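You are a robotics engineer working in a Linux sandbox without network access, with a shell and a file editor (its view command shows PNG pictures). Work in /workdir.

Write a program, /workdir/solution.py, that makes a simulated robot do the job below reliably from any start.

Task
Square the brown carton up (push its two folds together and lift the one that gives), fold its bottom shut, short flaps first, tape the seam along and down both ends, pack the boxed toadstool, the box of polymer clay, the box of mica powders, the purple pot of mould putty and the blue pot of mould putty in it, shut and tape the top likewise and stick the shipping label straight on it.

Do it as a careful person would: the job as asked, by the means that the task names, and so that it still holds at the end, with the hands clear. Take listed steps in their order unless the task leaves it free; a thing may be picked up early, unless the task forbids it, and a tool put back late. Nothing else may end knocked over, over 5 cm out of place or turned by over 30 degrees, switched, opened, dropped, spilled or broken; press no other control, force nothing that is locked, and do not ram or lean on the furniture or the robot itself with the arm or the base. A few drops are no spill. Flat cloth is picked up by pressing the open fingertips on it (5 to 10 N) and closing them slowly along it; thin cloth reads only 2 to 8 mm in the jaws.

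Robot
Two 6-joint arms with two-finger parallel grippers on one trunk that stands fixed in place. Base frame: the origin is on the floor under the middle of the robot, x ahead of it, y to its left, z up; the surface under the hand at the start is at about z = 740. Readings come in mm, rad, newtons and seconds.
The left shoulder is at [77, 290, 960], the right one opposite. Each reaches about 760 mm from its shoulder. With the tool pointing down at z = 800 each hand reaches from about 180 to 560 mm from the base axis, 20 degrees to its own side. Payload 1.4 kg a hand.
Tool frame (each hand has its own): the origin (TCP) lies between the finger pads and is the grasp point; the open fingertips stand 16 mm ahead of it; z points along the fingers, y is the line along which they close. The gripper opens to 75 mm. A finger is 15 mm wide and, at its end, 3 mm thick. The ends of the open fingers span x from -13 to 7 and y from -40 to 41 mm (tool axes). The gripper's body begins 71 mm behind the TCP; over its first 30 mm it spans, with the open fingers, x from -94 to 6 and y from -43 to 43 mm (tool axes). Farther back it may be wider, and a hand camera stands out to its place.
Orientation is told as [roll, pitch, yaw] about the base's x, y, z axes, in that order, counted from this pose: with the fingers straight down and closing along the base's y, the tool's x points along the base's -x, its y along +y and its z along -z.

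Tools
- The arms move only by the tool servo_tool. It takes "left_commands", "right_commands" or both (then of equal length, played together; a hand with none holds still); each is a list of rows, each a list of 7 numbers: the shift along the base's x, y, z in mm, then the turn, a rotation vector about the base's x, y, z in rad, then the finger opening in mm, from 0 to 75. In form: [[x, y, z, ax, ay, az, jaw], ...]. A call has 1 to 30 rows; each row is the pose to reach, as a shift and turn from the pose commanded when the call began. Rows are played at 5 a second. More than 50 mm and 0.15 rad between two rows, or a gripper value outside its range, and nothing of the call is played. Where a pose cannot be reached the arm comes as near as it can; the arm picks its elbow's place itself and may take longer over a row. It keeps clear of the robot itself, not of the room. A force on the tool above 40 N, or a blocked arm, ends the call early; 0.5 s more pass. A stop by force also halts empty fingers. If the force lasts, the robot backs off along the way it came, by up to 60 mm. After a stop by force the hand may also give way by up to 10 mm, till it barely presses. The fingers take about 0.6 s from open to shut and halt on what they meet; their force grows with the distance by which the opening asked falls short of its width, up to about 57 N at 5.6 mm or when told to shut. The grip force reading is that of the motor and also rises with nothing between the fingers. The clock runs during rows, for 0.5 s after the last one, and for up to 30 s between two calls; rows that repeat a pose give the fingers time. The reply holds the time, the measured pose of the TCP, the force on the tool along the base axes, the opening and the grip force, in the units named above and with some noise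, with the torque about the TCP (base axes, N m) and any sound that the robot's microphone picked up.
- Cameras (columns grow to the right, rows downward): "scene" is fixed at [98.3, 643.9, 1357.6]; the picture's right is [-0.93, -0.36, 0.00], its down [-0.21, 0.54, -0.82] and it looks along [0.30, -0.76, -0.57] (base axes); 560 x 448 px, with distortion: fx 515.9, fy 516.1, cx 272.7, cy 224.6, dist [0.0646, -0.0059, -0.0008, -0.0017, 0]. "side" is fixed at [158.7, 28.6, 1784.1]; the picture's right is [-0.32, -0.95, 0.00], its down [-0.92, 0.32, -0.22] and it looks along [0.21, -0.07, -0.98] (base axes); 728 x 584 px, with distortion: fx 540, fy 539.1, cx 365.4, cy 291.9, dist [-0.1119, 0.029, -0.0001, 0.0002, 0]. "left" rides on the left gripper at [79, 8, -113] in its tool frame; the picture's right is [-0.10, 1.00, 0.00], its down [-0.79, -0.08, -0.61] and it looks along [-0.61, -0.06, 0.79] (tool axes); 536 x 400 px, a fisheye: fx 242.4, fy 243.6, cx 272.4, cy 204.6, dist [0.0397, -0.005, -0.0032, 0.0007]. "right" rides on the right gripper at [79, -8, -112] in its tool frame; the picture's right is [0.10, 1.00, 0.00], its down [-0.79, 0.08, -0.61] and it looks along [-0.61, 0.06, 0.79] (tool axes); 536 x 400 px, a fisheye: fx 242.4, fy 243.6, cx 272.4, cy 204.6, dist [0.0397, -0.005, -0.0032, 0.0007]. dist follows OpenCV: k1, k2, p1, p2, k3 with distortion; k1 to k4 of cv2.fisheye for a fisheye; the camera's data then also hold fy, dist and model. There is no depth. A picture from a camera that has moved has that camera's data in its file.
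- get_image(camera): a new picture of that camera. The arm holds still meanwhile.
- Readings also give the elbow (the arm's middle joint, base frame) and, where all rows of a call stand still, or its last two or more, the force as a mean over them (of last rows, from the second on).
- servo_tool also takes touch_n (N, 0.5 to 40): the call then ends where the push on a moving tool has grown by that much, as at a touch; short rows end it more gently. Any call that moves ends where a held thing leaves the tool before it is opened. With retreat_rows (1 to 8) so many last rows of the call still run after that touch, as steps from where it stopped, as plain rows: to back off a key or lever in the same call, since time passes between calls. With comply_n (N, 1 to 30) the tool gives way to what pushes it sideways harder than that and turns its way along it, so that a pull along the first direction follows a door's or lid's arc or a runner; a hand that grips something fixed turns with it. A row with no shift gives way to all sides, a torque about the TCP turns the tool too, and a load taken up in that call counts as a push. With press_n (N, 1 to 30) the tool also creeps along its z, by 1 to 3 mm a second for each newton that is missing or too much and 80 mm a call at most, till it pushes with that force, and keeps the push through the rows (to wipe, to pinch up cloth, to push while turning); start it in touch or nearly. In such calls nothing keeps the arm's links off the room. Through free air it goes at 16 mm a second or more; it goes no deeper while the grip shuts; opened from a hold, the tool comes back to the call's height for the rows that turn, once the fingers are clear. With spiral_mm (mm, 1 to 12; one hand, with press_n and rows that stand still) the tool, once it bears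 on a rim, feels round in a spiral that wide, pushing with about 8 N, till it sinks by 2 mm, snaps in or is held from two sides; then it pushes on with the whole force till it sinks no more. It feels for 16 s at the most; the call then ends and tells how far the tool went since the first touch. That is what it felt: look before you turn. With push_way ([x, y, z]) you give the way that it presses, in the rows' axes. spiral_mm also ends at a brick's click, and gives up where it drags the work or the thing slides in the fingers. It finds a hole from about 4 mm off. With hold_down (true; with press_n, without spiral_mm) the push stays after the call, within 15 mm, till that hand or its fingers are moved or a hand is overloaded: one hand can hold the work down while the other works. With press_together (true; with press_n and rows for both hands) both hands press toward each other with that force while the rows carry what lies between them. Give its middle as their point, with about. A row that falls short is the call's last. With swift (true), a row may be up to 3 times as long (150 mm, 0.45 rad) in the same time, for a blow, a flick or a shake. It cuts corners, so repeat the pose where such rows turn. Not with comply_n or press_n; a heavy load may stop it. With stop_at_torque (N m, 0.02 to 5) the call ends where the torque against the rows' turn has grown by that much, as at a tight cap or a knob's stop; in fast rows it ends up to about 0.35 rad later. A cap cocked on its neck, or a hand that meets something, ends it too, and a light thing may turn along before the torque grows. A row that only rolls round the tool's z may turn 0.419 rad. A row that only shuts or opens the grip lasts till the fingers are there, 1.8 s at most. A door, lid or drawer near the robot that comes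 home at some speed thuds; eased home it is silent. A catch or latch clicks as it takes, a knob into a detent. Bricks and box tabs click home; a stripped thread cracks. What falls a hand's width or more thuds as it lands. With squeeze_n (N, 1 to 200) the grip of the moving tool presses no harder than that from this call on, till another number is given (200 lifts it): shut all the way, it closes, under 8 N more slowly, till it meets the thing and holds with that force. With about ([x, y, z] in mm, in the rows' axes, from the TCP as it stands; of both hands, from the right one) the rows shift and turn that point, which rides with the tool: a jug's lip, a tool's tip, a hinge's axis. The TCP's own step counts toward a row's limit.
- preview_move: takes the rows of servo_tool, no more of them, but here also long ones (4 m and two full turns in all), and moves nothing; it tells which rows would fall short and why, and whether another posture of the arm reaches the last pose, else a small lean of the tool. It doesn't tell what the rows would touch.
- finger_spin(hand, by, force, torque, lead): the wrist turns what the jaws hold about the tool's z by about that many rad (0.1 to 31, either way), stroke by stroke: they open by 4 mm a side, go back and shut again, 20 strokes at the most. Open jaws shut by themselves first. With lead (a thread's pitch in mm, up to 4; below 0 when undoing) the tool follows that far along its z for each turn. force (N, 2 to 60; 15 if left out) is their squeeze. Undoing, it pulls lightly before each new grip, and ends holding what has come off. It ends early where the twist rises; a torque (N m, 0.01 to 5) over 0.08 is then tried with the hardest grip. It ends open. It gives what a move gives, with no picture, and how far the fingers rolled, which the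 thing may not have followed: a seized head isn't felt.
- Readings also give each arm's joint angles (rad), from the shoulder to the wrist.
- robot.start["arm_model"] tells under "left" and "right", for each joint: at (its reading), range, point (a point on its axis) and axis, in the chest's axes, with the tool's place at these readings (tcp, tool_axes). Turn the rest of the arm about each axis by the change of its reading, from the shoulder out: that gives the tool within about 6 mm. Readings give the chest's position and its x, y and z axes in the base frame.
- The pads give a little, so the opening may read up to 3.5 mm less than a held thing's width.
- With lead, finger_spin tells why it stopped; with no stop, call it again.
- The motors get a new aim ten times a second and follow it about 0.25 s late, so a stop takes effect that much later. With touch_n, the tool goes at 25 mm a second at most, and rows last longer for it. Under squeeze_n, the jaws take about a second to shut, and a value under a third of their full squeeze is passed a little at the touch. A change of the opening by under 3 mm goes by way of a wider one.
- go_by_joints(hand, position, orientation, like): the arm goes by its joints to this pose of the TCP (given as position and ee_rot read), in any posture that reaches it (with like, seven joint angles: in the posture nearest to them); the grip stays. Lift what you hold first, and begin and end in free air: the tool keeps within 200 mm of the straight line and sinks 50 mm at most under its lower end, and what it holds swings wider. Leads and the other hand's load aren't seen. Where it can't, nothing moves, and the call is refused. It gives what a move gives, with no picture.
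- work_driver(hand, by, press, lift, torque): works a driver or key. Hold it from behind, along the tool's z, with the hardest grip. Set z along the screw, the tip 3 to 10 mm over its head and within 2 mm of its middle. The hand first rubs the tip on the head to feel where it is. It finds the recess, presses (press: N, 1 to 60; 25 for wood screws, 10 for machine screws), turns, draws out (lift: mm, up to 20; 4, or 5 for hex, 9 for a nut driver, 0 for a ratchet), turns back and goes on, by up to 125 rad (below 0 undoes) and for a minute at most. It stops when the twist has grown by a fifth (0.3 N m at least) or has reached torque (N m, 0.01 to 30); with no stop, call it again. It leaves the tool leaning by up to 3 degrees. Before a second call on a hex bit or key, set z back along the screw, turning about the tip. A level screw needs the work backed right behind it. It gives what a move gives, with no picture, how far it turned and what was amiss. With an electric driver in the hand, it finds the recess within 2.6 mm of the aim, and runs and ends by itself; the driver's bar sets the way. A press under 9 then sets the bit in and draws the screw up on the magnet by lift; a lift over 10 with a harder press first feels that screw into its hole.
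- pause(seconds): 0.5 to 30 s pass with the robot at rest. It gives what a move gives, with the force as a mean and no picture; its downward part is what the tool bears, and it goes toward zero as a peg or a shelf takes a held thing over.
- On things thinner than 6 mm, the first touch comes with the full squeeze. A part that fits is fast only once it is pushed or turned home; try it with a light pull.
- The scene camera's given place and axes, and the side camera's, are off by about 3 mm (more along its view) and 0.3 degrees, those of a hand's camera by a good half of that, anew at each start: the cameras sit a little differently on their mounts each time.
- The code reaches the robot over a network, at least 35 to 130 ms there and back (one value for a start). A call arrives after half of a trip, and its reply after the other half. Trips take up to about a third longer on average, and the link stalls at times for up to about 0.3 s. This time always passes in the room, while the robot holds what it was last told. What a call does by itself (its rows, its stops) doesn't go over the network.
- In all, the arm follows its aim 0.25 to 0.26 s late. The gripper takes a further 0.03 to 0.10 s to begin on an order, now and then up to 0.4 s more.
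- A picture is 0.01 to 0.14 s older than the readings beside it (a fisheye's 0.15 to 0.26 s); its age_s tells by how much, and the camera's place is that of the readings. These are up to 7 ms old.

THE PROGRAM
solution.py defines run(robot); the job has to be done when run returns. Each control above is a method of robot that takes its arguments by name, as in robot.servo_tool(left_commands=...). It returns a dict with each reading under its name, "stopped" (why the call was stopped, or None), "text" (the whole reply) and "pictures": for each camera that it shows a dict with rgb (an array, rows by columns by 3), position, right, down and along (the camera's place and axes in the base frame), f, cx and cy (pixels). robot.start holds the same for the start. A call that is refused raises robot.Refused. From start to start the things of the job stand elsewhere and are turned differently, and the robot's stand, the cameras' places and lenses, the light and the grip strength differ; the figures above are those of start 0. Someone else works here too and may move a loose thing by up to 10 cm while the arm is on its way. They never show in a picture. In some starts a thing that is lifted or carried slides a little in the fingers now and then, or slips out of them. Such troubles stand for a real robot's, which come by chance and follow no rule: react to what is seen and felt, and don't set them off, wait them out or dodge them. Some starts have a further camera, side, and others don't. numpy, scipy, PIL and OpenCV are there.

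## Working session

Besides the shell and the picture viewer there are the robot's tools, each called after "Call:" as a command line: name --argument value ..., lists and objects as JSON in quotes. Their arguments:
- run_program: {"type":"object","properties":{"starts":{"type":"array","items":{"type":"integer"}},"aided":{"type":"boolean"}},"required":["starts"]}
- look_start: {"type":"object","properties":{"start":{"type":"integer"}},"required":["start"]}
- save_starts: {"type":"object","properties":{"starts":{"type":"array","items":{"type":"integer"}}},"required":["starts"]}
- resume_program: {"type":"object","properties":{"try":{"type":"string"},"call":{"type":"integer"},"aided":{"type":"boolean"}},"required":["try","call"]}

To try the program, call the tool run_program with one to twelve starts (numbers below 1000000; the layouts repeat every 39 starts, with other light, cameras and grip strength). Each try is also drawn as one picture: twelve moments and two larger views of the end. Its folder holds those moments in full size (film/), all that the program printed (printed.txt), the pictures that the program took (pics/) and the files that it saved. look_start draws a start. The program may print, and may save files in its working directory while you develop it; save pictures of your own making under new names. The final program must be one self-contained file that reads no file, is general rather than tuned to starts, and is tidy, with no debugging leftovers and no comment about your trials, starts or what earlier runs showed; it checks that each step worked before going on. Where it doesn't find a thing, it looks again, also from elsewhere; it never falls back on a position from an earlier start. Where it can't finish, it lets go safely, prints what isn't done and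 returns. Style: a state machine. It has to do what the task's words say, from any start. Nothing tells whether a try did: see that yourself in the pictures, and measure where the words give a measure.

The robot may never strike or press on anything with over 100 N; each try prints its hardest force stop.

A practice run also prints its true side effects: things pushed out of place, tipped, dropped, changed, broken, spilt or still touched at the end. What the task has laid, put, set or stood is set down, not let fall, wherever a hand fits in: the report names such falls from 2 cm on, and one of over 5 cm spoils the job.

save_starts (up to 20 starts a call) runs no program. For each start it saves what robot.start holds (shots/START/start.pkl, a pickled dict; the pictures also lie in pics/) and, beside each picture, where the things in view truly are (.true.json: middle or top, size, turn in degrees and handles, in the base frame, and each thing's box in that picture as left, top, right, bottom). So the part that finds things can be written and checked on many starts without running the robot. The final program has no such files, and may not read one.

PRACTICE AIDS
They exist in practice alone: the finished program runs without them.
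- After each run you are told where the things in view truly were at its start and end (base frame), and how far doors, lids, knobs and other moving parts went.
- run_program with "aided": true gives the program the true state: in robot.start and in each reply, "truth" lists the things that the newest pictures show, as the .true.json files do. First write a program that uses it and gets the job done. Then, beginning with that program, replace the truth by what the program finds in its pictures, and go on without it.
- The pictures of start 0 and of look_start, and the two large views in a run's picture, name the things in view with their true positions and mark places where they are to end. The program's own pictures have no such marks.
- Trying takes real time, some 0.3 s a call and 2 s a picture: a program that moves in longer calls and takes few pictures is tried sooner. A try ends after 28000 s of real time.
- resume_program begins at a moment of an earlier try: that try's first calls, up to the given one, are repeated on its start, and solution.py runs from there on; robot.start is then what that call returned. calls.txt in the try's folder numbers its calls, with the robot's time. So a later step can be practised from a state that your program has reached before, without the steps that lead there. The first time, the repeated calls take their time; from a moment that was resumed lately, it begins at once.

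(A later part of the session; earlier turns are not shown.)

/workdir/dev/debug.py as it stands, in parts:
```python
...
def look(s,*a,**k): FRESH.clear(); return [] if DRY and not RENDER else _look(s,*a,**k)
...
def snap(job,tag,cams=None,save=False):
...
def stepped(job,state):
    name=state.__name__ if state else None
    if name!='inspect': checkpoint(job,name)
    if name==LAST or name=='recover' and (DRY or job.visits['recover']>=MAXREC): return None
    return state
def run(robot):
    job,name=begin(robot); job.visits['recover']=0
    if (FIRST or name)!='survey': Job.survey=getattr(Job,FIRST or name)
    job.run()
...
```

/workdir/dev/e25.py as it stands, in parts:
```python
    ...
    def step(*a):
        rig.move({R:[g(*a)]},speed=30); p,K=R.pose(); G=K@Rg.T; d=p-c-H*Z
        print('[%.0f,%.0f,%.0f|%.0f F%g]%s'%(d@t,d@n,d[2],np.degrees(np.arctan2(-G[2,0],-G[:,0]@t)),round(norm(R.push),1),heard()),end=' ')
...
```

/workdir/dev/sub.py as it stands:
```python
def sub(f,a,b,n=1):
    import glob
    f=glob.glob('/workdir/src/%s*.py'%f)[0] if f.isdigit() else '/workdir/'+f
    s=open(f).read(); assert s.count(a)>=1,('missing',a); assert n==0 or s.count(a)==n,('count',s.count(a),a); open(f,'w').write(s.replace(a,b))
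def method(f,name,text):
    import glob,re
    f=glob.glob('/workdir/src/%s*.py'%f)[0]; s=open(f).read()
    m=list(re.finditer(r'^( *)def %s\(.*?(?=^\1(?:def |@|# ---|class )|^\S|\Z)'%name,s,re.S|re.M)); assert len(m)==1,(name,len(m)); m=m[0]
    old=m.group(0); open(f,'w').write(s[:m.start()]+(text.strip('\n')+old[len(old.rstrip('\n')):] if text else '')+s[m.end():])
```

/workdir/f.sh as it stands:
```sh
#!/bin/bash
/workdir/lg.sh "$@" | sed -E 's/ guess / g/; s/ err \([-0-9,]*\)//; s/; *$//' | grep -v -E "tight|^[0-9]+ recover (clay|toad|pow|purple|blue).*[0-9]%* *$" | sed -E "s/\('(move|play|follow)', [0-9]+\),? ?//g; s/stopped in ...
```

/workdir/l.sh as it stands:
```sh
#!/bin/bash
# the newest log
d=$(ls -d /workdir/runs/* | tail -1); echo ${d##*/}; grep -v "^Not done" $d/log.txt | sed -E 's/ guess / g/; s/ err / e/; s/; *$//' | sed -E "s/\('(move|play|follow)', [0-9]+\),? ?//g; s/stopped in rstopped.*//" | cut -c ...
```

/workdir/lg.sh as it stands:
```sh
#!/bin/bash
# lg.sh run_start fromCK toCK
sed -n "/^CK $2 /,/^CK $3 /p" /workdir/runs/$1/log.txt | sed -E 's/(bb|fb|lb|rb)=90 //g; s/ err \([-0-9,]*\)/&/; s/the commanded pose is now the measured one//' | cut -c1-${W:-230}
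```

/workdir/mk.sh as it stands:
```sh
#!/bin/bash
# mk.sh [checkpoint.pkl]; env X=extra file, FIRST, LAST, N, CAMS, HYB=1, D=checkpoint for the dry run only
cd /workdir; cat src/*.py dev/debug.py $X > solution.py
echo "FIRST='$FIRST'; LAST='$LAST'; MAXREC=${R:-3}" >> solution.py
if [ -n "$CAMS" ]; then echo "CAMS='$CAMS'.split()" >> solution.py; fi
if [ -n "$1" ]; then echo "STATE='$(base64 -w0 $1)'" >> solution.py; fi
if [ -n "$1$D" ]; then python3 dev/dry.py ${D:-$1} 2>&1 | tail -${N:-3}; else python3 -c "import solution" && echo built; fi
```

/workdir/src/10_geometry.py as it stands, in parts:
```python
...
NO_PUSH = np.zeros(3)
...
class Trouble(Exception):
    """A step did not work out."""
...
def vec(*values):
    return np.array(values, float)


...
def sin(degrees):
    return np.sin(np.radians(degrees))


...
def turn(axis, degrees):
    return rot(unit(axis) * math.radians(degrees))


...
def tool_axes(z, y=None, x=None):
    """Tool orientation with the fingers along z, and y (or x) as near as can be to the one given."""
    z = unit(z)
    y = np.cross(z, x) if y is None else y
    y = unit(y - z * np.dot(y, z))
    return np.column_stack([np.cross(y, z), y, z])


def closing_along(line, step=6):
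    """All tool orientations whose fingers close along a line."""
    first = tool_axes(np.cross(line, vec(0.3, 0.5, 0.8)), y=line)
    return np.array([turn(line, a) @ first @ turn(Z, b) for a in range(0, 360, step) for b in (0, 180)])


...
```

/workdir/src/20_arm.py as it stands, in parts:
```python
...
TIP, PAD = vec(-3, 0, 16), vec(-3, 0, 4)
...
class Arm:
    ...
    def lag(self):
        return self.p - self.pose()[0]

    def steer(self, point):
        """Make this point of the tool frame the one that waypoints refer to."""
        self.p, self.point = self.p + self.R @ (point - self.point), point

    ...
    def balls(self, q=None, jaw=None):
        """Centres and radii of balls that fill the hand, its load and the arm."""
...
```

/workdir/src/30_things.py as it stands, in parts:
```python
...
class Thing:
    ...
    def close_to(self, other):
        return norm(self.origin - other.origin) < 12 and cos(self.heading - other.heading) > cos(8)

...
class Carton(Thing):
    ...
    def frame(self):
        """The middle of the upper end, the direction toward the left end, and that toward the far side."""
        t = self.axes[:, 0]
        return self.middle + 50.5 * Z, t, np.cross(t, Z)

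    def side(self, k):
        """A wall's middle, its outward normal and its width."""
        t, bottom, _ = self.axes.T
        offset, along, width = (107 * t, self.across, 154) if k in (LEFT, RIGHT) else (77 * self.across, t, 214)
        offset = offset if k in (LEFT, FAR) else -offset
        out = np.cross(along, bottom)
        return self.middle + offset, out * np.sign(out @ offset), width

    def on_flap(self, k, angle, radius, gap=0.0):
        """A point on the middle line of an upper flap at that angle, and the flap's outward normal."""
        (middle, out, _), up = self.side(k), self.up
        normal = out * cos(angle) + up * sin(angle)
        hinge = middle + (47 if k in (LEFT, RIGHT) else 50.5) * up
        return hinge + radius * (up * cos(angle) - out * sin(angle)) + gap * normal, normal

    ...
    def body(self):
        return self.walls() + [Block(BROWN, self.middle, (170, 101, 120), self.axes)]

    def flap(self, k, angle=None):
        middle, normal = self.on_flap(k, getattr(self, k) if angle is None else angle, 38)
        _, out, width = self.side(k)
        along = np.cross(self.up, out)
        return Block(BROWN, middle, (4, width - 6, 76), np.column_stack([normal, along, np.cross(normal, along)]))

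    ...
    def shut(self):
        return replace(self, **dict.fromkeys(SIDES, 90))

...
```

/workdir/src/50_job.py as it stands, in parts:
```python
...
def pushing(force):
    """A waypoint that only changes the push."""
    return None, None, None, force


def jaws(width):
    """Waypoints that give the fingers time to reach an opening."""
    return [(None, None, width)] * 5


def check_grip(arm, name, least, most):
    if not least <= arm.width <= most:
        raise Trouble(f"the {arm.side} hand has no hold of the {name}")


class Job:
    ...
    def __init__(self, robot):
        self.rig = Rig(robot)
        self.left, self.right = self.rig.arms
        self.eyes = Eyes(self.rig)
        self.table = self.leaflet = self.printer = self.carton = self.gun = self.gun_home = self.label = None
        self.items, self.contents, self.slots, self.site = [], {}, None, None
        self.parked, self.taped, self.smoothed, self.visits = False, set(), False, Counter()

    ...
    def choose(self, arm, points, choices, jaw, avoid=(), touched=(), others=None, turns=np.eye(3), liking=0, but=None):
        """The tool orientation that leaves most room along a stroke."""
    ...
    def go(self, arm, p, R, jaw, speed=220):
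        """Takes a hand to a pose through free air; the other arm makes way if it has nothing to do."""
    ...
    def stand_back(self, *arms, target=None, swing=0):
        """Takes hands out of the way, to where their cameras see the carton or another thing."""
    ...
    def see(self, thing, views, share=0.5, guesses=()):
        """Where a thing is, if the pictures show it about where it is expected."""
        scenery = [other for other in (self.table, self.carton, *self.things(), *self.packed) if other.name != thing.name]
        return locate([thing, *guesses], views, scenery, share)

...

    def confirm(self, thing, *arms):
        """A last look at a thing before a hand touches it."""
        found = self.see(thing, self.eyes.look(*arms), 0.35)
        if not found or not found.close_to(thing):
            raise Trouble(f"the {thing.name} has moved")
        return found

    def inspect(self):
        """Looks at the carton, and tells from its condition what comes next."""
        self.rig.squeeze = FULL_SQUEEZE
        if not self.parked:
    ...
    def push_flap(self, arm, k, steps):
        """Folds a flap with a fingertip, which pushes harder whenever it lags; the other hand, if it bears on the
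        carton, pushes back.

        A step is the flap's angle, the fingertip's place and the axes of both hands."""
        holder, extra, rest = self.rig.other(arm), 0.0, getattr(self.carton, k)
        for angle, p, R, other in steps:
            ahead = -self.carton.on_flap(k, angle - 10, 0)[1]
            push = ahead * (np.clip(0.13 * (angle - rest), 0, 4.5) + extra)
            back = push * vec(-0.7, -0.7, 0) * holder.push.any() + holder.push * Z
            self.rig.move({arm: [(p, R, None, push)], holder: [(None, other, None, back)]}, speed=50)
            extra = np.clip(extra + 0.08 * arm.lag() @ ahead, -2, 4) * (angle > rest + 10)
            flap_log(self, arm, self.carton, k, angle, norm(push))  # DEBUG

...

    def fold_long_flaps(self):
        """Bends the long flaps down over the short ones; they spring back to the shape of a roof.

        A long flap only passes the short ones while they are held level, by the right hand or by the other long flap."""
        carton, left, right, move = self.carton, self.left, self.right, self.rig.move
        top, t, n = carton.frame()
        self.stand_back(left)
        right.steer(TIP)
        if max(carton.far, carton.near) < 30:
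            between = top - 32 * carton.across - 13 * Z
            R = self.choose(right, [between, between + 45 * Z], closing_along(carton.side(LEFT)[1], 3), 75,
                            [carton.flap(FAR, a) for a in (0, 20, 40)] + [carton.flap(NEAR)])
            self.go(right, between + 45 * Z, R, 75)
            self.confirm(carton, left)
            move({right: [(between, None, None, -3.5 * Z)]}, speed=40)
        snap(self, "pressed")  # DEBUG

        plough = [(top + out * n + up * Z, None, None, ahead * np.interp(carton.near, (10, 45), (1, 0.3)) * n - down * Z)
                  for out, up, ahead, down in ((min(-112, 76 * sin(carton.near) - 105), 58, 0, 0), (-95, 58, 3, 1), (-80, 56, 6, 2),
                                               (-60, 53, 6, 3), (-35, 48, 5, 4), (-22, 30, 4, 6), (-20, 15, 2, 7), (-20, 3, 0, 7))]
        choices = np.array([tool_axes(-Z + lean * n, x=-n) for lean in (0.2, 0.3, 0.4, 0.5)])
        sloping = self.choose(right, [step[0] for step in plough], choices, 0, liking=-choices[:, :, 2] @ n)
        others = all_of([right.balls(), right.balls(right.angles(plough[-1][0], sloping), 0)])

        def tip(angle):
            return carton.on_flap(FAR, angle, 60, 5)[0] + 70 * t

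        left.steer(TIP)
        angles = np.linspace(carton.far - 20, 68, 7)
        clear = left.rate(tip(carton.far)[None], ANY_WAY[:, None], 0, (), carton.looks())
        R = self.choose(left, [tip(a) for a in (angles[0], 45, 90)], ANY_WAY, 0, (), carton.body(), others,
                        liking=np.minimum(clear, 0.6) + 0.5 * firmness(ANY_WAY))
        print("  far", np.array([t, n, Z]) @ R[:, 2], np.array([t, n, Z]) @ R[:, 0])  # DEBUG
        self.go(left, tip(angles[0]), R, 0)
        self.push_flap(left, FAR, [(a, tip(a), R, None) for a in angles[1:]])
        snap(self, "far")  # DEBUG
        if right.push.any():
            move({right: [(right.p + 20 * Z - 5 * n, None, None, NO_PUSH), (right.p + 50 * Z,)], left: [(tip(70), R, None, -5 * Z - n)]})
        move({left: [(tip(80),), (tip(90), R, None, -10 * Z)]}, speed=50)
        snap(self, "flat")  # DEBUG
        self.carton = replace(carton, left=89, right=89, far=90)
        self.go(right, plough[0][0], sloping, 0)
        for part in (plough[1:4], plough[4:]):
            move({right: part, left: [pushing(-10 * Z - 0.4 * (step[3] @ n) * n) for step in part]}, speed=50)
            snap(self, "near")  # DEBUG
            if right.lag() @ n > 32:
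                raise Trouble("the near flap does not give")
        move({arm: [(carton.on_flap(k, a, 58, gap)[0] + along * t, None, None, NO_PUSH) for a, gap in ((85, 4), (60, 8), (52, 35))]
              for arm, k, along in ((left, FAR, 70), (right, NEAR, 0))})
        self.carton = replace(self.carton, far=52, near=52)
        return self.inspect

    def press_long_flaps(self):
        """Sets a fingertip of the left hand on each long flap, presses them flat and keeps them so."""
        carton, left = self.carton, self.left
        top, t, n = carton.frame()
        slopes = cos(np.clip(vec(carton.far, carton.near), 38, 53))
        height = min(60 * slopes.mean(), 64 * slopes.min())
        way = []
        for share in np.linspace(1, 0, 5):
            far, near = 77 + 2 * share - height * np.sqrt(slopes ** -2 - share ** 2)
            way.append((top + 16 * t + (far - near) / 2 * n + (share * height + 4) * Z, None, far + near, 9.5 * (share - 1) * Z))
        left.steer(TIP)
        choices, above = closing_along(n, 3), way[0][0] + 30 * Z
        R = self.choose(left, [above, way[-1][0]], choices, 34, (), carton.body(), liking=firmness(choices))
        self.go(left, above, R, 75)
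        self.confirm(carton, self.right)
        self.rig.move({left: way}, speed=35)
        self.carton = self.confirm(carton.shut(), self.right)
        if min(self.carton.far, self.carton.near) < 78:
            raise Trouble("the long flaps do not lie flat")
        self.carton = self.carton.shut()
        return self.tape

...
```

Call:
resume_program --try "079_start8" --call 781 --aided true

```text
start 8: the program ran to its end; ended at 1769 s after 295 calls; force stops 0; side effects: pk carton back top is still touched; pk carton front top is still touched; picture: runs/082_start8/film.png
truly, at the start (base frame, mm): brown carton middle [401.0, -42.0, 742.0], turned -70.0 degrees; boxed toadstool middle [540.0, 221.0, 761.0], turned -120.0 degrees; brown carton inside top [359.0, -57.0, 818.0], turned -70.0 degrees; box of polymer clay middle [344.0, 150.0, 757.0], turned 118.0 degrees; box of mica powders middle [575.0, 76.0, 756.0], turned -100.0 degrees; pot of mould putty middle [436.0, 182.0, 761.0], turned 30.0 degrees; pot of mould putty middle [299.0, 251.0, 761.0], turned -52.0 degrees; shipping label middle [705.0, -348.0, 815.0], turned -92.0 degrees; brown carton left bottom flap middle [311.0, -43.0, 748.0], turned to 0.0 degrees (shut 90.0, open 0.0); brown carton front bottom flap middle [318.0, -72.0, 742.0], turned to 0.0 degrees (shut 90.0, open 0.0); brown carton left wall middle [391.0, -13.0, 748.0], turned to 2.0 degrees (shut 90.0, open 0.0); brown carton back bottom flap middle [369.0, -213.0, 751.0], turned to 0.0 degrees (shut 90.0, open 0.0); brown carton back wall middle [453.0, -182.0, 751.0], turned to 178.0 degrees (shut 90.0, open 0.0); brown carton right wall middle [463.0, -211.0, 744.0], turned to 2.0 degrees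 (shut 90.0, open 0.0); brown carton left top flap middle [470.0, 16.0, 748.0], turned to 0.0 degrees (shut 90.0, open 0.0); brown carton front top flap middle [484.0, -11.0, 742.0], turned to 0.0 degrees (shut 90.0, open 0.0)
truly, at the end (base frame, mm): brown carton middle [467.0, -41.0, 792.0], turned -33.0 degrees; shipping label middle [705.0, -348.0, 815.0], turned -92.0 degrees; brown carton left top flap middle [369.0, -69.0, 839.0], turned to 90.0 degrees (shut 90.0, open 0.0); brown carton back top flap middle [407.0, -139.0, 843.0], turned to 90.3 degrees (shut 90.0, open 0.0); brown carton front top flap middle [446.0, -73.0, 843.0], turned to 90.3 degrees (shut 90.0, open 0.0); brown carton right top flap middle [484.0, -143.0, 839.0], turned to 90.0 degrees (shut 90.0, open 0.0); brown carton back wall middle [386.0, -172.0, 792.0], turned to 91.0 degrees (shut 90.0, open 0.0); brown carton left wall middle [336.0, -49.0, 792.0], turned to 89.0 degrees (shut 90.0, open 0.0); brown carton right wall middle [517.0, -164.0, 792.0], turned to 89.0 degrees (shut 90.0, open 0.0); red tape gun middle [446.0, -488.0, 769.0], turned 34.0 degrees; label feeder middle [731.0, -349.0, 777.0], turned -92.0 degrees; leaflet middle [773.0, 14.0, 873.0], turned -86.0 degrees
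truly, parts that move: brown carton left bottom flap turns from 90 (shut) to 0 (open) degrees: 0 at the start, 0 to 89.7 on the way, 89.7 at the end; brown carton front bottom flap turns from 90 (shut) to 0 (open) degrees: 0 at the start, 0 to 90 on the way, 90 at the end; brown carton left wall turns from 90 (shut) to 0 (open) degrees: 2 at the start, 2 to 89 on the way, 89 at the end; brown carton back bottom flap turns from 90 (shut) to 0 (open) degrees: 0 at the start, 0 to 90 on the way, 90 at the end; brown carton back wall turns from 90 (shut) to 0 (open) degrees: 178 at the start, 91 to 178 on the way, 91 at the end; brown carton right wall turns from 90 (shut) to 0 (open) degrees: 2 at the start, 2 to 89 on the way, 89 at the end; brown carton left top flap turns from 90 (shut) to 0 (open) degrees: 0 at the start, 0 to 107.6 on the way, 90 at the end; brown carton front top flap turns from 90 (shut) to 0 (open) degrees: 0 at the start, -8.9 to 90.3 on the way, 90.3 at the end
```

```bash
cd /workdir && W=200 ./l.sh | sed -E 's/(bb|fb|lb|rb)=[-0-9]+ //g' | head -14;  R=1 LAST=tape N=1 ./mk.sh runs/075_start7/ck_196.pkl
```

```text
082_start8
113 confirm carton r270(421,-106,133)c88[72,70,-9,-7] g(0,0,0,-1,0,-2,1,-1) e(0,-1,0,-1,0,-2,1,-1) 198/236/0% 
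114 pressed bt=-7 ft=-9 lt=104 lw=88 rt=104 (477,-56,792|133,90) l(2,-2,0)w75 r(-2,-1,-3)w75 
  far [-0.7 -0.3 -0.7] [ 0.6 -0.8 -0.2]
115 far bt=-7 ft=-4 lt=105 lw=88 rt=103 (435,-66,792|152,90) l(-5,9,-14)w0 r(2,-1,-4)w75 -12:-12/58/0.0+4:-1/57/1.6+20:28/57/4.2+36:51/58/4.5+52:61/51/3.4+68:81/52/2.9+MOVED toadstoo
116 flat bt=-7 ft=-4 lt=72 lw=88 rt=70 (435,-67,792|152,90) l(-27,36,-57)w0 r(1,-1,-2)w75 
117 near bt=-4 ft=-4 lt=72 lw=88 rt=70 (435,-67,792|152,90) l(-40,29,-57)w0 r(28,23,4)w0 
118 near bt=-4 ft=-9 lt=72 lw=88 rt=70 (435,-67,792|152,90) l(-35,34,-60)w0 r(1,5,-7)w0 
119 find carton r270(399,-135,153)c88[72,70,-8,-4] g(22,28,-20,-1,18,19,60,56) e(0,2,-2,-2,-2,-4,4,-4) 236/308/1% MOVED toadstool 3+MOVED putty 4+MOVED putty2 6
CK 812 place_carton t=1317
120 confirm carton r270(399,-135,153)c88[72,70,-8,-4] g(0,2,-2,-2,-2,-4,4,-4) e(0,-1,-1,0,-2,-4,2,0) 206/259/0% 
121 find carton r270(430,-103,133)c88[71,70,-8,-4] g(0,3,0,-2,-1,-4,4,-4) e(0,0,-1,-1,-1,-2,2,-2) 281/355/0% MOVED toadstool 8+MOVED clay 7+MOVED putty 7+MOVED putty2 6
CK 832 fold_long_flaps t=1363
122 confirm carton r270(430,-103,133)c88[71,70,-8,-4] g(0,0,-1,-1,-1,-2,2,-2) e(-1,-2,0,-1,-1,-2,0,0) 195/234/0% 
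time 50 cpu 1
```

Call:
resume_program --try "075_start7" --call 196 --aided true

```text
start 7: the program ran to its end; ended at 969 s after 393 calls; force stops 1, the hardest at 40 N; side effects: none; picture: runs/083_start7/film.png
truly, at the start (base frame, mm): brown carton middle [355.0, -15.0, 742.0], turned -90.0 degrees; boxed toadstool middle [523.0, 25.0, 761.0], turned 72.0 degrees; brown carton inside top [310.0, -15.0, 818.0], turned -90.0 degrees; box of polymer clay middle [367.0, 269.0, 757.0], turned 67.0 degrees; box of mica powders middle [407.0, 156.0, 756.0], turned 55.0 degrees; pot of mould putty middle [260.0, 268.0, 761.0], turned 158.0 degrees; pot of mould putty middle [458.0, 263.0, 761.0], turned 165.0 degrees; shipping label middle [525.0, -335.0, 815.0], turned -90.0 degrees; brown carton back wall middle [355.0, -165.0, 751.0], turned to 178.0 degrees (shut 90.0, open 0.0); brown carton back bottom flap middle [266.0, -165.0, 751.0], turned to 0.0 degrees (shut 90.0, open 0.0); brown carton back top flap middle [444.0, -165.0, 751.0], turned to 0.0 degrees (shut 90.0, open 0.0); brown carton front bottom flap middle [266.0, -15.0, 742.0], turned to 0.0 degrees (shut 90.0, open 0.0); brown carton left wall middle [355.0, 15.0, 748.0], turned to 2.0 degrees (shut 90.0, open 0.0); brown carton left bottom flap middle [270.0, 15.0, 748.0], turned to 0.0 degrees (shut 90.0, open 0.0); brown carton front top flap middle [444.0, -15.0, 742.0], turned to 0.0 degrees (shut 90.0, open 0.0); brown carton left top flap middle [440.0, 15.0, 748.0], turned to 0.0 degrees (shut 90.0, open 0.0)
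truly, at the end (base frame, mm): brown carton middle [363.0, -237.0, 866.0], turned -26.0 degrees; boxed toadstool middle [523.0, 25.0, 761.0], turned 72.0 degrees; brown carton inside top [397.0, -168.0, 911.0], turned -26.0 degrees; box of polymer clay middle [367.0, 269.0, 757.0], turned 67.0 degrees; box of mica powders middle [409.0, 167.0, 756.0], turned 53.0 degrees; pot of mould putty middle [260.0, 268.0, 761.0], turned 158.0 degrees; pot of mould putty middle [458.0, 263.0, 761.0], turned 165.0 degrees; shipping label middle [525.0, -335.0, 815.0], turned -90.0 degrees; brown carton back bottom flap middle [433.0, -105.0, 955.0], turned to 7.1 degrees (shut 90.0, open 0.0); brown carton front bottom flap middle [376.0, -211.0, 942.0], turned to 49.5 degrees (shut 90.0, open 0.0); brown carton left bottom flap middle [337.0, -140.0, 914.0], turned to 88.6 degrees (shut 90.0, open 0.0); brown carton back wall middle [435.0, -101.0, 866.0], turned to 92.2 degrees (shut 90.0, open 0.0); brown carton right bottom flap middle [461.0, -198.0, 916.0], turned to 85.2 degrees (shut 90.0, open 0.0); brown carton left wall middle [303.0, -122.0, 866.0], turned to 87.8 degrees (shut 90.0, open 0.0); brown carton right wall middle [495.0, -216.0, 866.0], turned to 87.8 degrees (shut 90.0, open 0.0); brown carton back top flap middle [433.0, -105.0, 778.0], turned to 6.5 degrees (shut 90.0, open 0.0)
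truly, parts that move: brown carton back wall turns from 90 (shut) to 0 (open) degrees: 178 at the start, 48.5 to 178 on the way, 92.2 at the end; brown carton back bottom flap turns from 90 (shut) to 0 (open) degrees: 0 at the start, -21.4 to 11.7 on the way, 7.1 at the end; brown carton back top flap turns from 90 (shut) to 0 (open) degrees: 0 at the start, -1.4 to 18.8 on the way, 6.5 at the end; brown carton front bottom flap turns from 90 (shut) to 0 (open) degrees: 0 at the start, -1.8 to 88.8 on the way, 49.5 at the end; brown carton left wall turns from 90 (shut) to 0 (open) degrees: 2 at the start, 2 to 131.5 on the way, 87.8 at the end; brown carton left bottom flap turns from 90 (shut) to 0 (open) degrees: 0 at the start, 0 to 161.8 on the way, 88.6 at the end; brown carton front top flap turns from 90 (shut) to 0 (open) degrees: 0 at the start, 0 to 3.6 on the way, 1.4 at the end; brown carton left top flap turns from 90 (shut) to 0 (open) degrees: 0 at the start, 0 to 0 on the way, -0 at the end
```

```bash
cd /workdir && W=200 ./l.sh | head -14; ./f.sh 079_start15 262 273; ./lg.sh 079_start15 617 627 | cut -c1-160; W=150 ./f.sh 079_start8 911 968 | sed -E 's/(bb|fb|lb|rb|lt|rt|lw)=[-0-9]+ //g'
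```

```text
083_start7
23 confirm carton r90(411,-136,133)c87[86,76,-8,-2] g(1,2,1,1,0,-2,2,0) e(1,-1,0,0,0,0,0,0) 141/216/1% 
24 pressed bb=-8 lb=104 lw=87 rb=104 (355,-185,866|133,90) l(0,0,-2)w75 r(-3,-3,-3)w75 
  far [-0.6 -0.3 -0.8] [-0.1  1.  -0.3]
25 far bb=12 lb=106 lw=87 rb=104 (352,-206,866|141,90) l(15,16,32)w0 r(0,-5,-5)w74 -10:-15/57/0.0+5:3/59/1.5+21:30/63/3.8+36:31/64/4.0+52:31/65/4.5+68:33/66/6.5
26 flat bb=7 lb=89 lw=87 rb=89 (350,-245,866|150,90) l(-34,36,-60)w0 r(0,-4,0)w75 
27 near bb=7 bt=8 fb=22 lb=86 lw=88 rb=79 (403,-195,866|152,90) l(-46,33,-67)w0 r(32,16,18)w0 
28 near bb=6 bt=19 fb=28 lb=87 lw=88 rb=81 (416,-174,865|152,91) l(-41,41,-69)w0 r(21,15,55)w0 
fold_long_flaps: stopped in row 2 (right hand): the force on the tool passed its limit at 40 N (the readings are from after the stop); the commanded pose is now the measured one
TROUBLE [('fold_long_flaps', 1698), ] stopped in r the force on the tool passed its limit at 40 N (the readings are from after the stop); the commanded pose is now the measured one
29 trouble bb=6 fb=89 lb=90 lw=88 rb=90 (395,-211,866|152,90) l(0,0,0)w0 r(0,0,0)w0 
CK 226 recover t=368
30 find carton r90(432,-139,150)c87[89,87,6,50] g(-20,4,-16,1,0,2,84,-52) eNONE 203/343/1% 
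31 find carton r90(432,-139,150)c87[89,87,6,50] g(-20,4,-16,1,0,2,84,-52) e(1,1,0,2,-1,-1,2,0) 204/343/1% 201/343/1% 35/313/31% 
CK 262 press_long_flaps t=455
27 confirm carton r90(466,-223,129)c88[88,88,39,52] g(1,1,0,2,2,0,-1,0) 169/191/0% 
28 confirm carton r90(462,-227,129)c88[89,89,75,68] g(5,5,0,2,1,1,15,22) 146/176/0% 
press_long_flaps: the long flaps do not lie flat
TROUBLE [('press_long_flaps', 1739)] 
29 trouble bb=75 fb=68 lb=89 lw=88 rb=89 (405,-275,866|129,90) l(8,3,14)w40 r(0,1,-2)w75 
CK 273 recover t=466
CK 617 pack t=1031
purple pot of mould putty right 0.73 [ 434.4 -140.9  790. ] [ 0.7 -0.  -0.7] [-0.1  0.7 -0.7]
91 confirm purple (393,7,-1) guess (-1,0,0,0) err NONE 21/50/4% 
pack: the purple pot of mould putty has moved
TROUBLE [('pack', 2015), ('take', 1750), ('confirm', 1450)] 
92 trouble bt=-6 ft=-7 lt=-16 lw=89 (513,-173,792|126,90) l(-2,0,0)w75 r(-1,-1,0)w75 
CK 627 recover t=1049
CK 911 tape t=1480
133 confirm gun (470,-456,34) g(-2,-1,0,0) 162/189/0% 
134 see_load gun (590,-230,0) g(0,1,1,6) err - 87/118/0% 
  in hand [-0.6 -1.1 -6.3] [0.7 0.2 0. ]
135 roll-118,3,-4 bt=-61 ft=90 (498,-49,792|130,90) l(3,4,2)w38 r(4,1,1)w22 rip
136 roll-60,0,12 bt=-61 ft=90 (498,-49,792|130,90) l(2,3,2)w38 r(1,0,0)w22 
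137 roll95,0,12 ft=90 (497,-49,792|130,90) l(1,1,2)w0 r(1,-1,0)w22 snap
138 roll117,1,4 ft=90 (497,-49,792|130,90) l(1,1,2)w0 r(-5,8,-6)w22 
139 roll127,2,-10 ft=90 (497,-49,792|130,90) l(1,1,2)w0 r(-3,7,-3)w22 
140 roll115,-2,-61 ft=90 (497,-49,792|130,90) l(1,0,3)w0 r(0,-3,0)w22 rip
141 put ft=52 (497,-49,792|130,90) l(0,2,0)w0 r(5,0,7)w22 snap
142 confirm gun (477,-458,35) g(-9,2,-1,0) 167/190/0% 
143 find carton r270(439,-96,130)c88[88,86,52,-60] g(0,0,0,-1,2,4,38,150) 206/318/0% 
CK 968 press_long_flaps t=1586
```

```bash
cd /workdir && cat > /tmp/e.py <<'EOF'
import sys; sys.path.insert(0,'dev')
from sub import *
method('50','fold_long_flaps','''    def fold_long_flaps(self):
        """Bends the long flaps down over the short ones; they spring back to the shape of a roof."""
        carton, left, right, move = self.carton, self.left, self.right, self.rig.move
        _, t, n = carton.frame()
        self.stand_back(left)
        if max(carton.far, carton.near) < 25:
            self.hold_short_flaps()

        def pinch(angle, down=0.0):
            return carton.on_flap(FAR, angle, 62)[0] + 93 * t, turn(-t, angle) @ grip, None, -down * Z

        left.steer(PAD)
        grip, choices = LEVEL, closing_along(n, 5)
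        points, turns = (np.array([pinch(a)[i] for a in np.linspace(carton.far, 60, 5)]) for i in (0, 1))
        grip = self.choose(left, points, choices, 6, [carton.flap(NEAR, a) for a in (0, 20, 40, 60)], carton.body(),
                           right.balls(), turns, -0.5 * choices[:, :, 2] @ t)
        p, R, *_ = pinch(carton.far)
        self.go(left, p - 45 * R[:, 2], R, 45)
        move({left: [(p,), ()] + jaws(0)}, speed=50)
        check_grip(left, "flap", 1, 6)
        move({left: [pinch(*step) for step in np.linspace((carton.far, 1), (60, 5), 5)[1:]]}, speed=50)
        if right.push.any():
            move({right: [(right.p + 45 * Z - 5 * n, None, None, NO_PUSH)]})
        snap(self, "far")  # DEBUG
        self.carton = replace(carton, left=88, right=88, far=60)
        self.plough_near_flap()
        move({right: [pushing(-13 * Z)], left: [pinch(33), *jaws(20), (pinch(33)[0] + 40 * t,)]}, speed=50)

        def tip(k, angle, gap=5):
            return carton.on_flap(k, angle, 60, gap)[0] + 65 * t * (k == FAR)

        self.carton = replace(carton.shut(), far=max(carton.far, 32))
        left.steer(TIP)
        angles, choices = np.linspace(self.carton.far - 10, 90, 6), closing_along(n)
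        R = self.choose(left, [tip(FAR, a) for a in angles], choices, 0, (), carton.body(), right.balls(), liking=-choices[:, 2, 2])
        self.go(left, tip(FAR, angles[0]) + 25 * Z, R, 0)
        self.push_flap(left, FAR, [(a, tip(FAR, a), R, None) for a in angles])
        snap(self, "flat")  # DEBUG
        for arm, k in ((left, FAR), (right, NEAR)):
            move({arm: [(tip(k, a, gap), None, None, NO_PUSH) for a, gap in ((85, 4), (60, 8), (52, 35))]})
        self.carton = replace(self.carton, far=52, near=52)
        return self.inspect

    def hold_short_flaps(self):
        """Holds both short flaps level with the right hand, for only then can a long flap pass over them."""
        carton, arm = self.carton, self.right
        between = carton.frame()[0] - 32 * carton.across - 13 * Z
        arm.steer(TIP)
        R = self.choose(arm, [between, between + 45 * Z], closing_along(carton.side(LEFT)[1], 3), 75,
                        [carton.flap(FAR, a) for a in (0, 20, 40)] + [carton.flap(NEAR)])
        self.go(arm, between + 45 * Z, R, 75)
        self.confirm(carton, self.left)
        self.rig.move({arm: [(between, None, None, -3 * Z)]}, speed=40)

    def plough_near_flap(self):
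        """Runs the sloping side of the right fingers over the near flap, while the left hand pushes back on the far one."""
        carton, left, right = self.carton, self.left, self.right
        top, _, n = carton.frame()
        way = [(top + out * n + up * Z, None, None, ahead * np.interp(carton.near, (10, 45), (1, 0.3)) * n - down * Z)
               for out, up, ahead, down in ((min(-112, 76 * sin(carton.near) - 102), 58, 0, 0), (-95, 58, 3, 1), (-80, 56, 6, 2),
                                            (-60, 53, 6, 3), (-35, 48, 5, 4), (-22, 30, 4, 6), (-20, 15, 2, 8), (-20, 3, 0, 10))]
        choices = np.array([tool_axes(-Z + lean * n, x=-n) for lean in (0.2, 0.3, 0.4, 0.5)])
        right.steer(TIP)
        self.go(right, way[0][0], self.choose(right, [step[0] for step in way], choices, 0, liking=-choices[:, :, 2] @ n), 0)
        left.steer(PAD + left.R.T @ (carton.on_flap(FAR, 0, 0)[0] - left.p))
        for part in (way[1:4], way[4:]):
            self.rig.move({right: part, left: [pushing(-4 * Z - (step[3] @ n) * n) for step in part]}, speed=50)
            snap(self, "near")  # DEBUG
            if right.lag() @ n > 32:
                raise Trouble("the near flap does not give")
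        left.steer(PAD)
''')
sub('50','''        self.rig.move({left: way}, speed=35)
''','''        self.rig.move({left: way + jaws(way[-1][2] - 15) + jaws(way[-1][2])}, speed=35)
        snap(self, "pressed")  # DEBUG
''')
sub('50','''            back = push * vec(-0.7, -0.7, 0) * holder.push.any() + holder.push * Z
''','''            back = push * vec(-0.7, -0.7, 0) + holder.push * Z
''')
sub('50','the other hand, if it bears on the\n        carton, pushes back.','the other hand pushes back.')
method('50','confirm','''    def confirm(self, thing, *arms):
        """A last look at a thing before a hand touches it. If it is hard to see, it is searched for once and then trusted."""
        found, doubted = self.see(thing, self.eyes.look(*arms), 0.35), self.doubted.pop(thing.name, None)
        if not found and doubted and doubted.close_to(thing):
            return thing
        if not found or not found.close_to(thing):
            self.doubted[thing.name] = thing
            raise Trouble(f"the {thing.name} has moved")
        return found
''')
sub('50','self.items, self.contents, self.slots, self.site = [], {}, None, None','self.items, self.contents, self.doubted, self.slots, self.site = [], {}, {}, None, None')
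EOF
python3 /tmp/e.py; echo "Job.doubted={}" >> dev/debug.py; sed -i "s/    if name==LAST or/    if DRY==False and LAST and job.visits[name]>=job.visits0[name]+3 and name not in('inspect','pack','recover'): return None\n    if name==LAST or/; s/job.visits\['recover'\]=0/job.visits['recover']=0; job.visits0=Counter(job.visits)/" dev/debug.py; R=1 LAST=tape N=5 ./mk.sh runs/079_start6/ck_789.pkl | head -3; sed -n '/^def locate/,/^def /p' src/40_eyes.py; sed -n '/^def swing/,/^def /p' src/40_eyes.py
```

```text
  tight fold_long_flaps 1667 left 0.01
CK 811 press_long_flaps t=47
CK 815 tape t=59
def locate(guesses, views, scenery=(), share=0.5, **spreads):
    """Of some guesses at a thing the one that the pictures bear out best, laid on them.

    None if they show less than that share of the edges of each."""
    best, least = None, 0
    for thing in guesses:
        if isinstance(thing, Carton):
            for reaches in ((20, 12), (6, 4)):
                thing = with_flaps_as_seen(fit([thing], views, scenery, reaches, corner=8)[0][0], views)
            (thing,), support = fit([thing], views, scenery, (3, 2), corner=8)
        else:
            (thing,), support = fit([thing], views, scenery, **spreads)
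        found, due = support.sum(0)
        inner = np.concatenate([0.8 * solid.edges()[0] + 0.2 * solid.centre for solid in thing.looks()])
        seen = np.array([view.colours_at(inner) for view in views])
        score = found - max(10, share * due) - 2 * due * (seen == TEAL).sum() / max((seen != UNSEEN).sum(), 1)
        SUPPORT.append('%d/%d/%d%%' % (found, due, 100 * (seen == TEAL).sum() / max((seen != UNSEEN).sum(), 1)))  # DEBUG
        if score > least:
            best, least = thing, score
    return best


class Eyes:
    """All cameras."""

    def __init__(self, rig):
        self.rig = rig
        self.cameras = {name: Camera(name, picture, getattr(rig, name, None))
                        for name, picture in rig.robot.start["pictures"].items()}

    def look(self, *arms, fixed=True):
        """New pictures from the cameras of these arms, and from the fixed ones."""
        self.rig.wait(0.5)
        balls = all_of(arm.balls(arm.true_angles()) for arm in self.rig.arms)
        return [View(camera, self.rig.robot.get_image(camera=name)["pictures"][name]["rgb"],
                     camera.arm and camera.arm.true_angles() - camera.arm.offset, balls)
                for name, camera in self.cameras.items() if (camera.arm in arms if camera.arm else fixed)]

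    def hidden(self, target, hands):
        """How far a hand at each of these places would reach into the fixed cameras' lines of sight."""
        return sum(np.maximum(190 - norm(np.cross(hands - target, unit(camera.mount[0] - target))), 0)
                   for camera in self.cameras.values() if not camera.arm)

    def vantages(self, arm, target, nearest, farthest):
        """For each of ANY_WAY a place of the hand from which its camera sees a point over the fingers, and the camera's."""
        p, R = self.cameras[arm.side].mount
        rays = unit(np.random.default_rng(0).uniform((-0.45, -0.55, 1), (0.45, -0.4, 1), (len(ANY_WAY), 3))) @ R.T
        eyes = target - np.linspace(nearest, farthest, len(rays))[:, None] * np.einsum("nij,nj->ni", ANY_WAY, rays)
        return eyes + ANY_WAY @ (arm.point - p), eyes
```

Call:
resume_program --try "079_start6" --call 789 --aided true

```text
start 6: the program ran to its end; ended at 1405 s after 46 calls; force stops 0; side effects: pk carton back top is still touched; pk carton front top is still touched; picture: runs/084_start6/film.png
truly, at the start (base frame, mm): brown carton middle [353.0, -194.0, 742.0], turned -80.0 degrees; boxed toadstool middle [392.0, 20.0, 761.0], turned 4.0 degrees; brown carton inside top [309.0, -202.0, 818.0], turned -80.0 degrees; box of polymer clay middle [399.0, 141.0, 757.0], turned 68.0 degrees; box of mica powders middle [488.0, -4.0, 756.0], turned 62.0 degrees; pot of mould putty middle [269.0, 30.0, 761.0], turned -147.0 degrees; pot of mould putty middle [270.0, 128.0, 761.0], turned 116.0 degrees; shipping label middle [707.0, -439.0, 815.0], turned -128.0 degrees; brown carton left wall middle [347.0, -165.0, 748.0], turned to 2.0 degrees (shut 90.0, open 0.0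); brown carton left bottom flap middle [264.0, -180.0, 748.0], turned to 0.0 degrees (shut 90.0, open 0.0); brown carton front bottom flap middle [265.0, -210.0, 742.0], turned to 0.0 degrees (shut 90.0, open 0.0); brown carton left top flap middle [431.0, -150.0, 748.0], turned to 0.0 degrees (shut 90.0, open 0.0); brown carton front top flap middle [440.0, -179.0, 742.0], turned to 0.0 degrees (shut 90.0, open 0.0); brown carton back wall middle [379.0, -342.0, 751.0], turned to 178.0 degrees (shut 90.0, open 0.0); brown carton back bottom flap middle [292.0, -358.0, 751.0], turned to 0.0 degrees (shut 90.0, open 0.0); brown carton right wall middle [385.0, -372.0, 744.0], turned to 2.0 degrees (shut 90.0, open 0.0)
truly, at the end (base frame, mm): brown carton middle [453.0, -140.0, 792.0], turned -55.0 degrees; boxed toadstool middle [400.0, -262.0, 768.0], turned -57.0 degrees; shipping label middle [707.0, -439.0, 815.0], turned -128.0 degrees; brown carton front top flap middle [422.0, -161.0, 843.0], turned to 90.0 degrees (shut 90.0, open 0.0); brown carton left top flap middle [353.0, -128.0, 839.0], turned to 90.0 degrees (shut 90.0, open 0.0); brown carton back top flap middle [361.0, -209.0, 843.0], turned to 90.3 degrees (shut 90.0, open 0.0); brown carton right top flap middle [429.0, -242.0, 839.0], turned to 90.0 degrees (shut 90.0, open 0.0); brown carton left wall middle [331.0, -97.0, 792.0], turned to 88.2 degrees (shut 90.0, open 0.0); brown carton back wall middle [329.0, -230.0, 792.0], turned to 91.8 degrees (shut 90.0, open 0.0); brown carton right wall middle [452.0, -273.0, 792.0], turned to 88.2 degrees (shut 90.0, open 0.0); leaflet middle [706.0, -70.0, 873.0], turned -92.0 degrees; red tape gun middle [469.0, -635.0, 769.0], turned 18.0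 degrees; label feeder middle [727.0, -456.0, 777.0], turned -128.0 degrees
truly, parts that move: brown carton left wall turns from 90 (shut) to 0 (open) degrees: 2 at the start, 2 to 135 on the way, 88.2 at the end; brown carton left bottom flap turns from 90 (shut) to 0 (open) degrees: 0 at the start, 0 to 155.1 on the way, 89.7 at the end; brown carton front bottom flap turns from 90 (shut) to 0 (open) degrees: 0 at the start, -4.3 to 90.3 on the way, 90 at the end; brown carton left top flap turns from 90 (shut) to 0 (open) degrees: 0 at the start, -20.2 to 130 on the way, 90 at the end; brown carton front top flap turns from 90 (shut) to 0 (open) degrees: 0 at the start, -17.7 to 90.3 on the way, 90 at the end; brown carton back wall turns from 90 (shut) to 0 (open) degrees: 178 at the start, 45 to 178 on the way, 91.8 at the end; brown carton back bottom flap turns from 90 (shut) to 0 (open) degrees: 0 at the start, -22.8 to 90.3 on the way, 90 at the end; brown carton right wall turns from 90 (shut) to 0 (open) degrees: 2 at the start, 2 to 135 on the way, 88.2 at the end
```

```bash
cd /workdir && W=200 ./l.sh | sed -E 's/(bb|fb|lb|rb)=[-0-9]+ //g' | head -14
```

```text
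084_start6
118 confirm carton r270(385,-189,125)c88[72,72,-8,-7] g(0,1,-1,-1,0,-2,0,-1) e(0,-1,-1,-2,-2,0,0,-3) 159/199/0% 
  tight fold_long_flaps 1667 left 0.01
119 far bt=-7 ft=60 lt=89 lw=88 rt=87 (453,-140,792|125,90) l(-1,-2,2)w3 r(1,-4,-5)w75 
120 near bt=27 ft=60 lt=89 lw=88 rt=87 (453,-140,792|125,90) l(-4,-6,2)w3 r(2,0,-6)w0 
121 near bt=90 ft=60 lt=90 lw=88 rt=90 (453,-140,792|125,90) l(-1,-3,1)w3 r(-2,-6,-1)w0 
122 flat bt=90 ft=90 lt=90 lw=88 rt=90 (453,-140,792|125,90) l(-2,-4,5)w0 r(-2,-5,-1)w0 22:22/58/0.0+35:34/58/0.5+49:46/58/2.2+62:60/61/4.3+76:80/65/5.1+90:87/64/4.8
123 find carton r270(385,-189,125)c88[88,88,47,53] g(0,1,-1,-1,2,2,5,-1) e(0,1,-1,-1,-4,-2,-1,-1) 273/332/1% 
CK 824 press_long_flaps t=1391
124 confirm carton r270(385,-189,125)c88[88,88,47,53] g(0,1,-1,-1,-4,-2,-1,-1) e(0,2,0,-1,0,0,1,-5) 143/195/1% 
125 pressed bt=90 ft=90 lt=90 lw=88 rt=90 (453,-140,792|125,90) l(2,1,3)w33 r(1,-4,-4)w75 
126 confirm carton r270(385,-189,125)c88[90,90,90,90] g(0,1,-1,-1,0,0,0,0) e(1,3,-1,-1,0,0,-2,-6) 144/159/0% 
CK 835 tape t=1404
```

```bash
cd /workdir && cat mk.sh final.sh sm.sh && wc -l src/*.py && R=5 ./mk.sh && tail -5 solution.py
```

```text
#!/bin/bash
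# mk.sh [checkpoint.pkl]; env X=extra file, FIRST, LAST, N, CAMS, HYB=1, D=checkpoint for the dry run only
cd /workdir; cat src/*.py dev/debug.py $X > solution.py
echo "FIRST='$FIRST'; LAST='$LAST'; MAXREC=${R:-3}" >> solution.py
if [ -n "$CAMS" ]; then echo "CAMS='$CAMS'.split()" >> solution.py; fi
if [ -n "$1" ]; then echo "STATE='$(base64 -w0 $1)'" >> solution.py; fi
if [ -n "$1$D" ]; then python3 dev/dry.py ${D:-$1} 2>&1 | tail -${N:-3}; else python3 -c "import solution" && echo built; fi
#!/bin/bash
cd /workdir; cat src/*.py | grep -v '# DEBUG$' > solution.py; python3 -c "import solution" && python3 -m pyflakes solution.py 2>/dev/null; wc -l solution.py
#!/bin/bash
# one-paragraph summary of each log
for d in /workdir/runs/$1*; do echo "== ${d##*/}"; grep -E "^CK|^[a-z_]+: |^Not done|^The job|^survey|tight" $d/log.txt | grep -v "tight fold_long" | sed -E 's/^CK ([0-9]+) (fold_)?([a-zA-Z_]+) t=.*/\3@\1/; s/^([a-z_]+: .*)/[[\1]]/; s/_flaps?@/@/; s/press_long/press/; s/(Not done.{30}).*/\1/' | tr -s ' \n' ' ' | cut -c1-1500; echo; done
   235 src/10_geometry.py
   302 src/20_arm.py
   286 src/30_things.py
   331 src/40_eyes.py
   962 src/50_job.py
  2116 total
built
def flap_log(job,arm,bent,k,angle,force):
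    d=arm.pose()[0]-bent.on_flap(k,0,0)[0]; i=-d@bent.side(k)[1]
    if not DRY: HEARD.append('%d:%d/%d/%.1f'%(angle,np.degrees(np.arctan2(i,d[2]))+6,np.hypot(i,d[2]),force))
Job.doubted={}
FIRST=''; LAST=''; MAXREC=5
```

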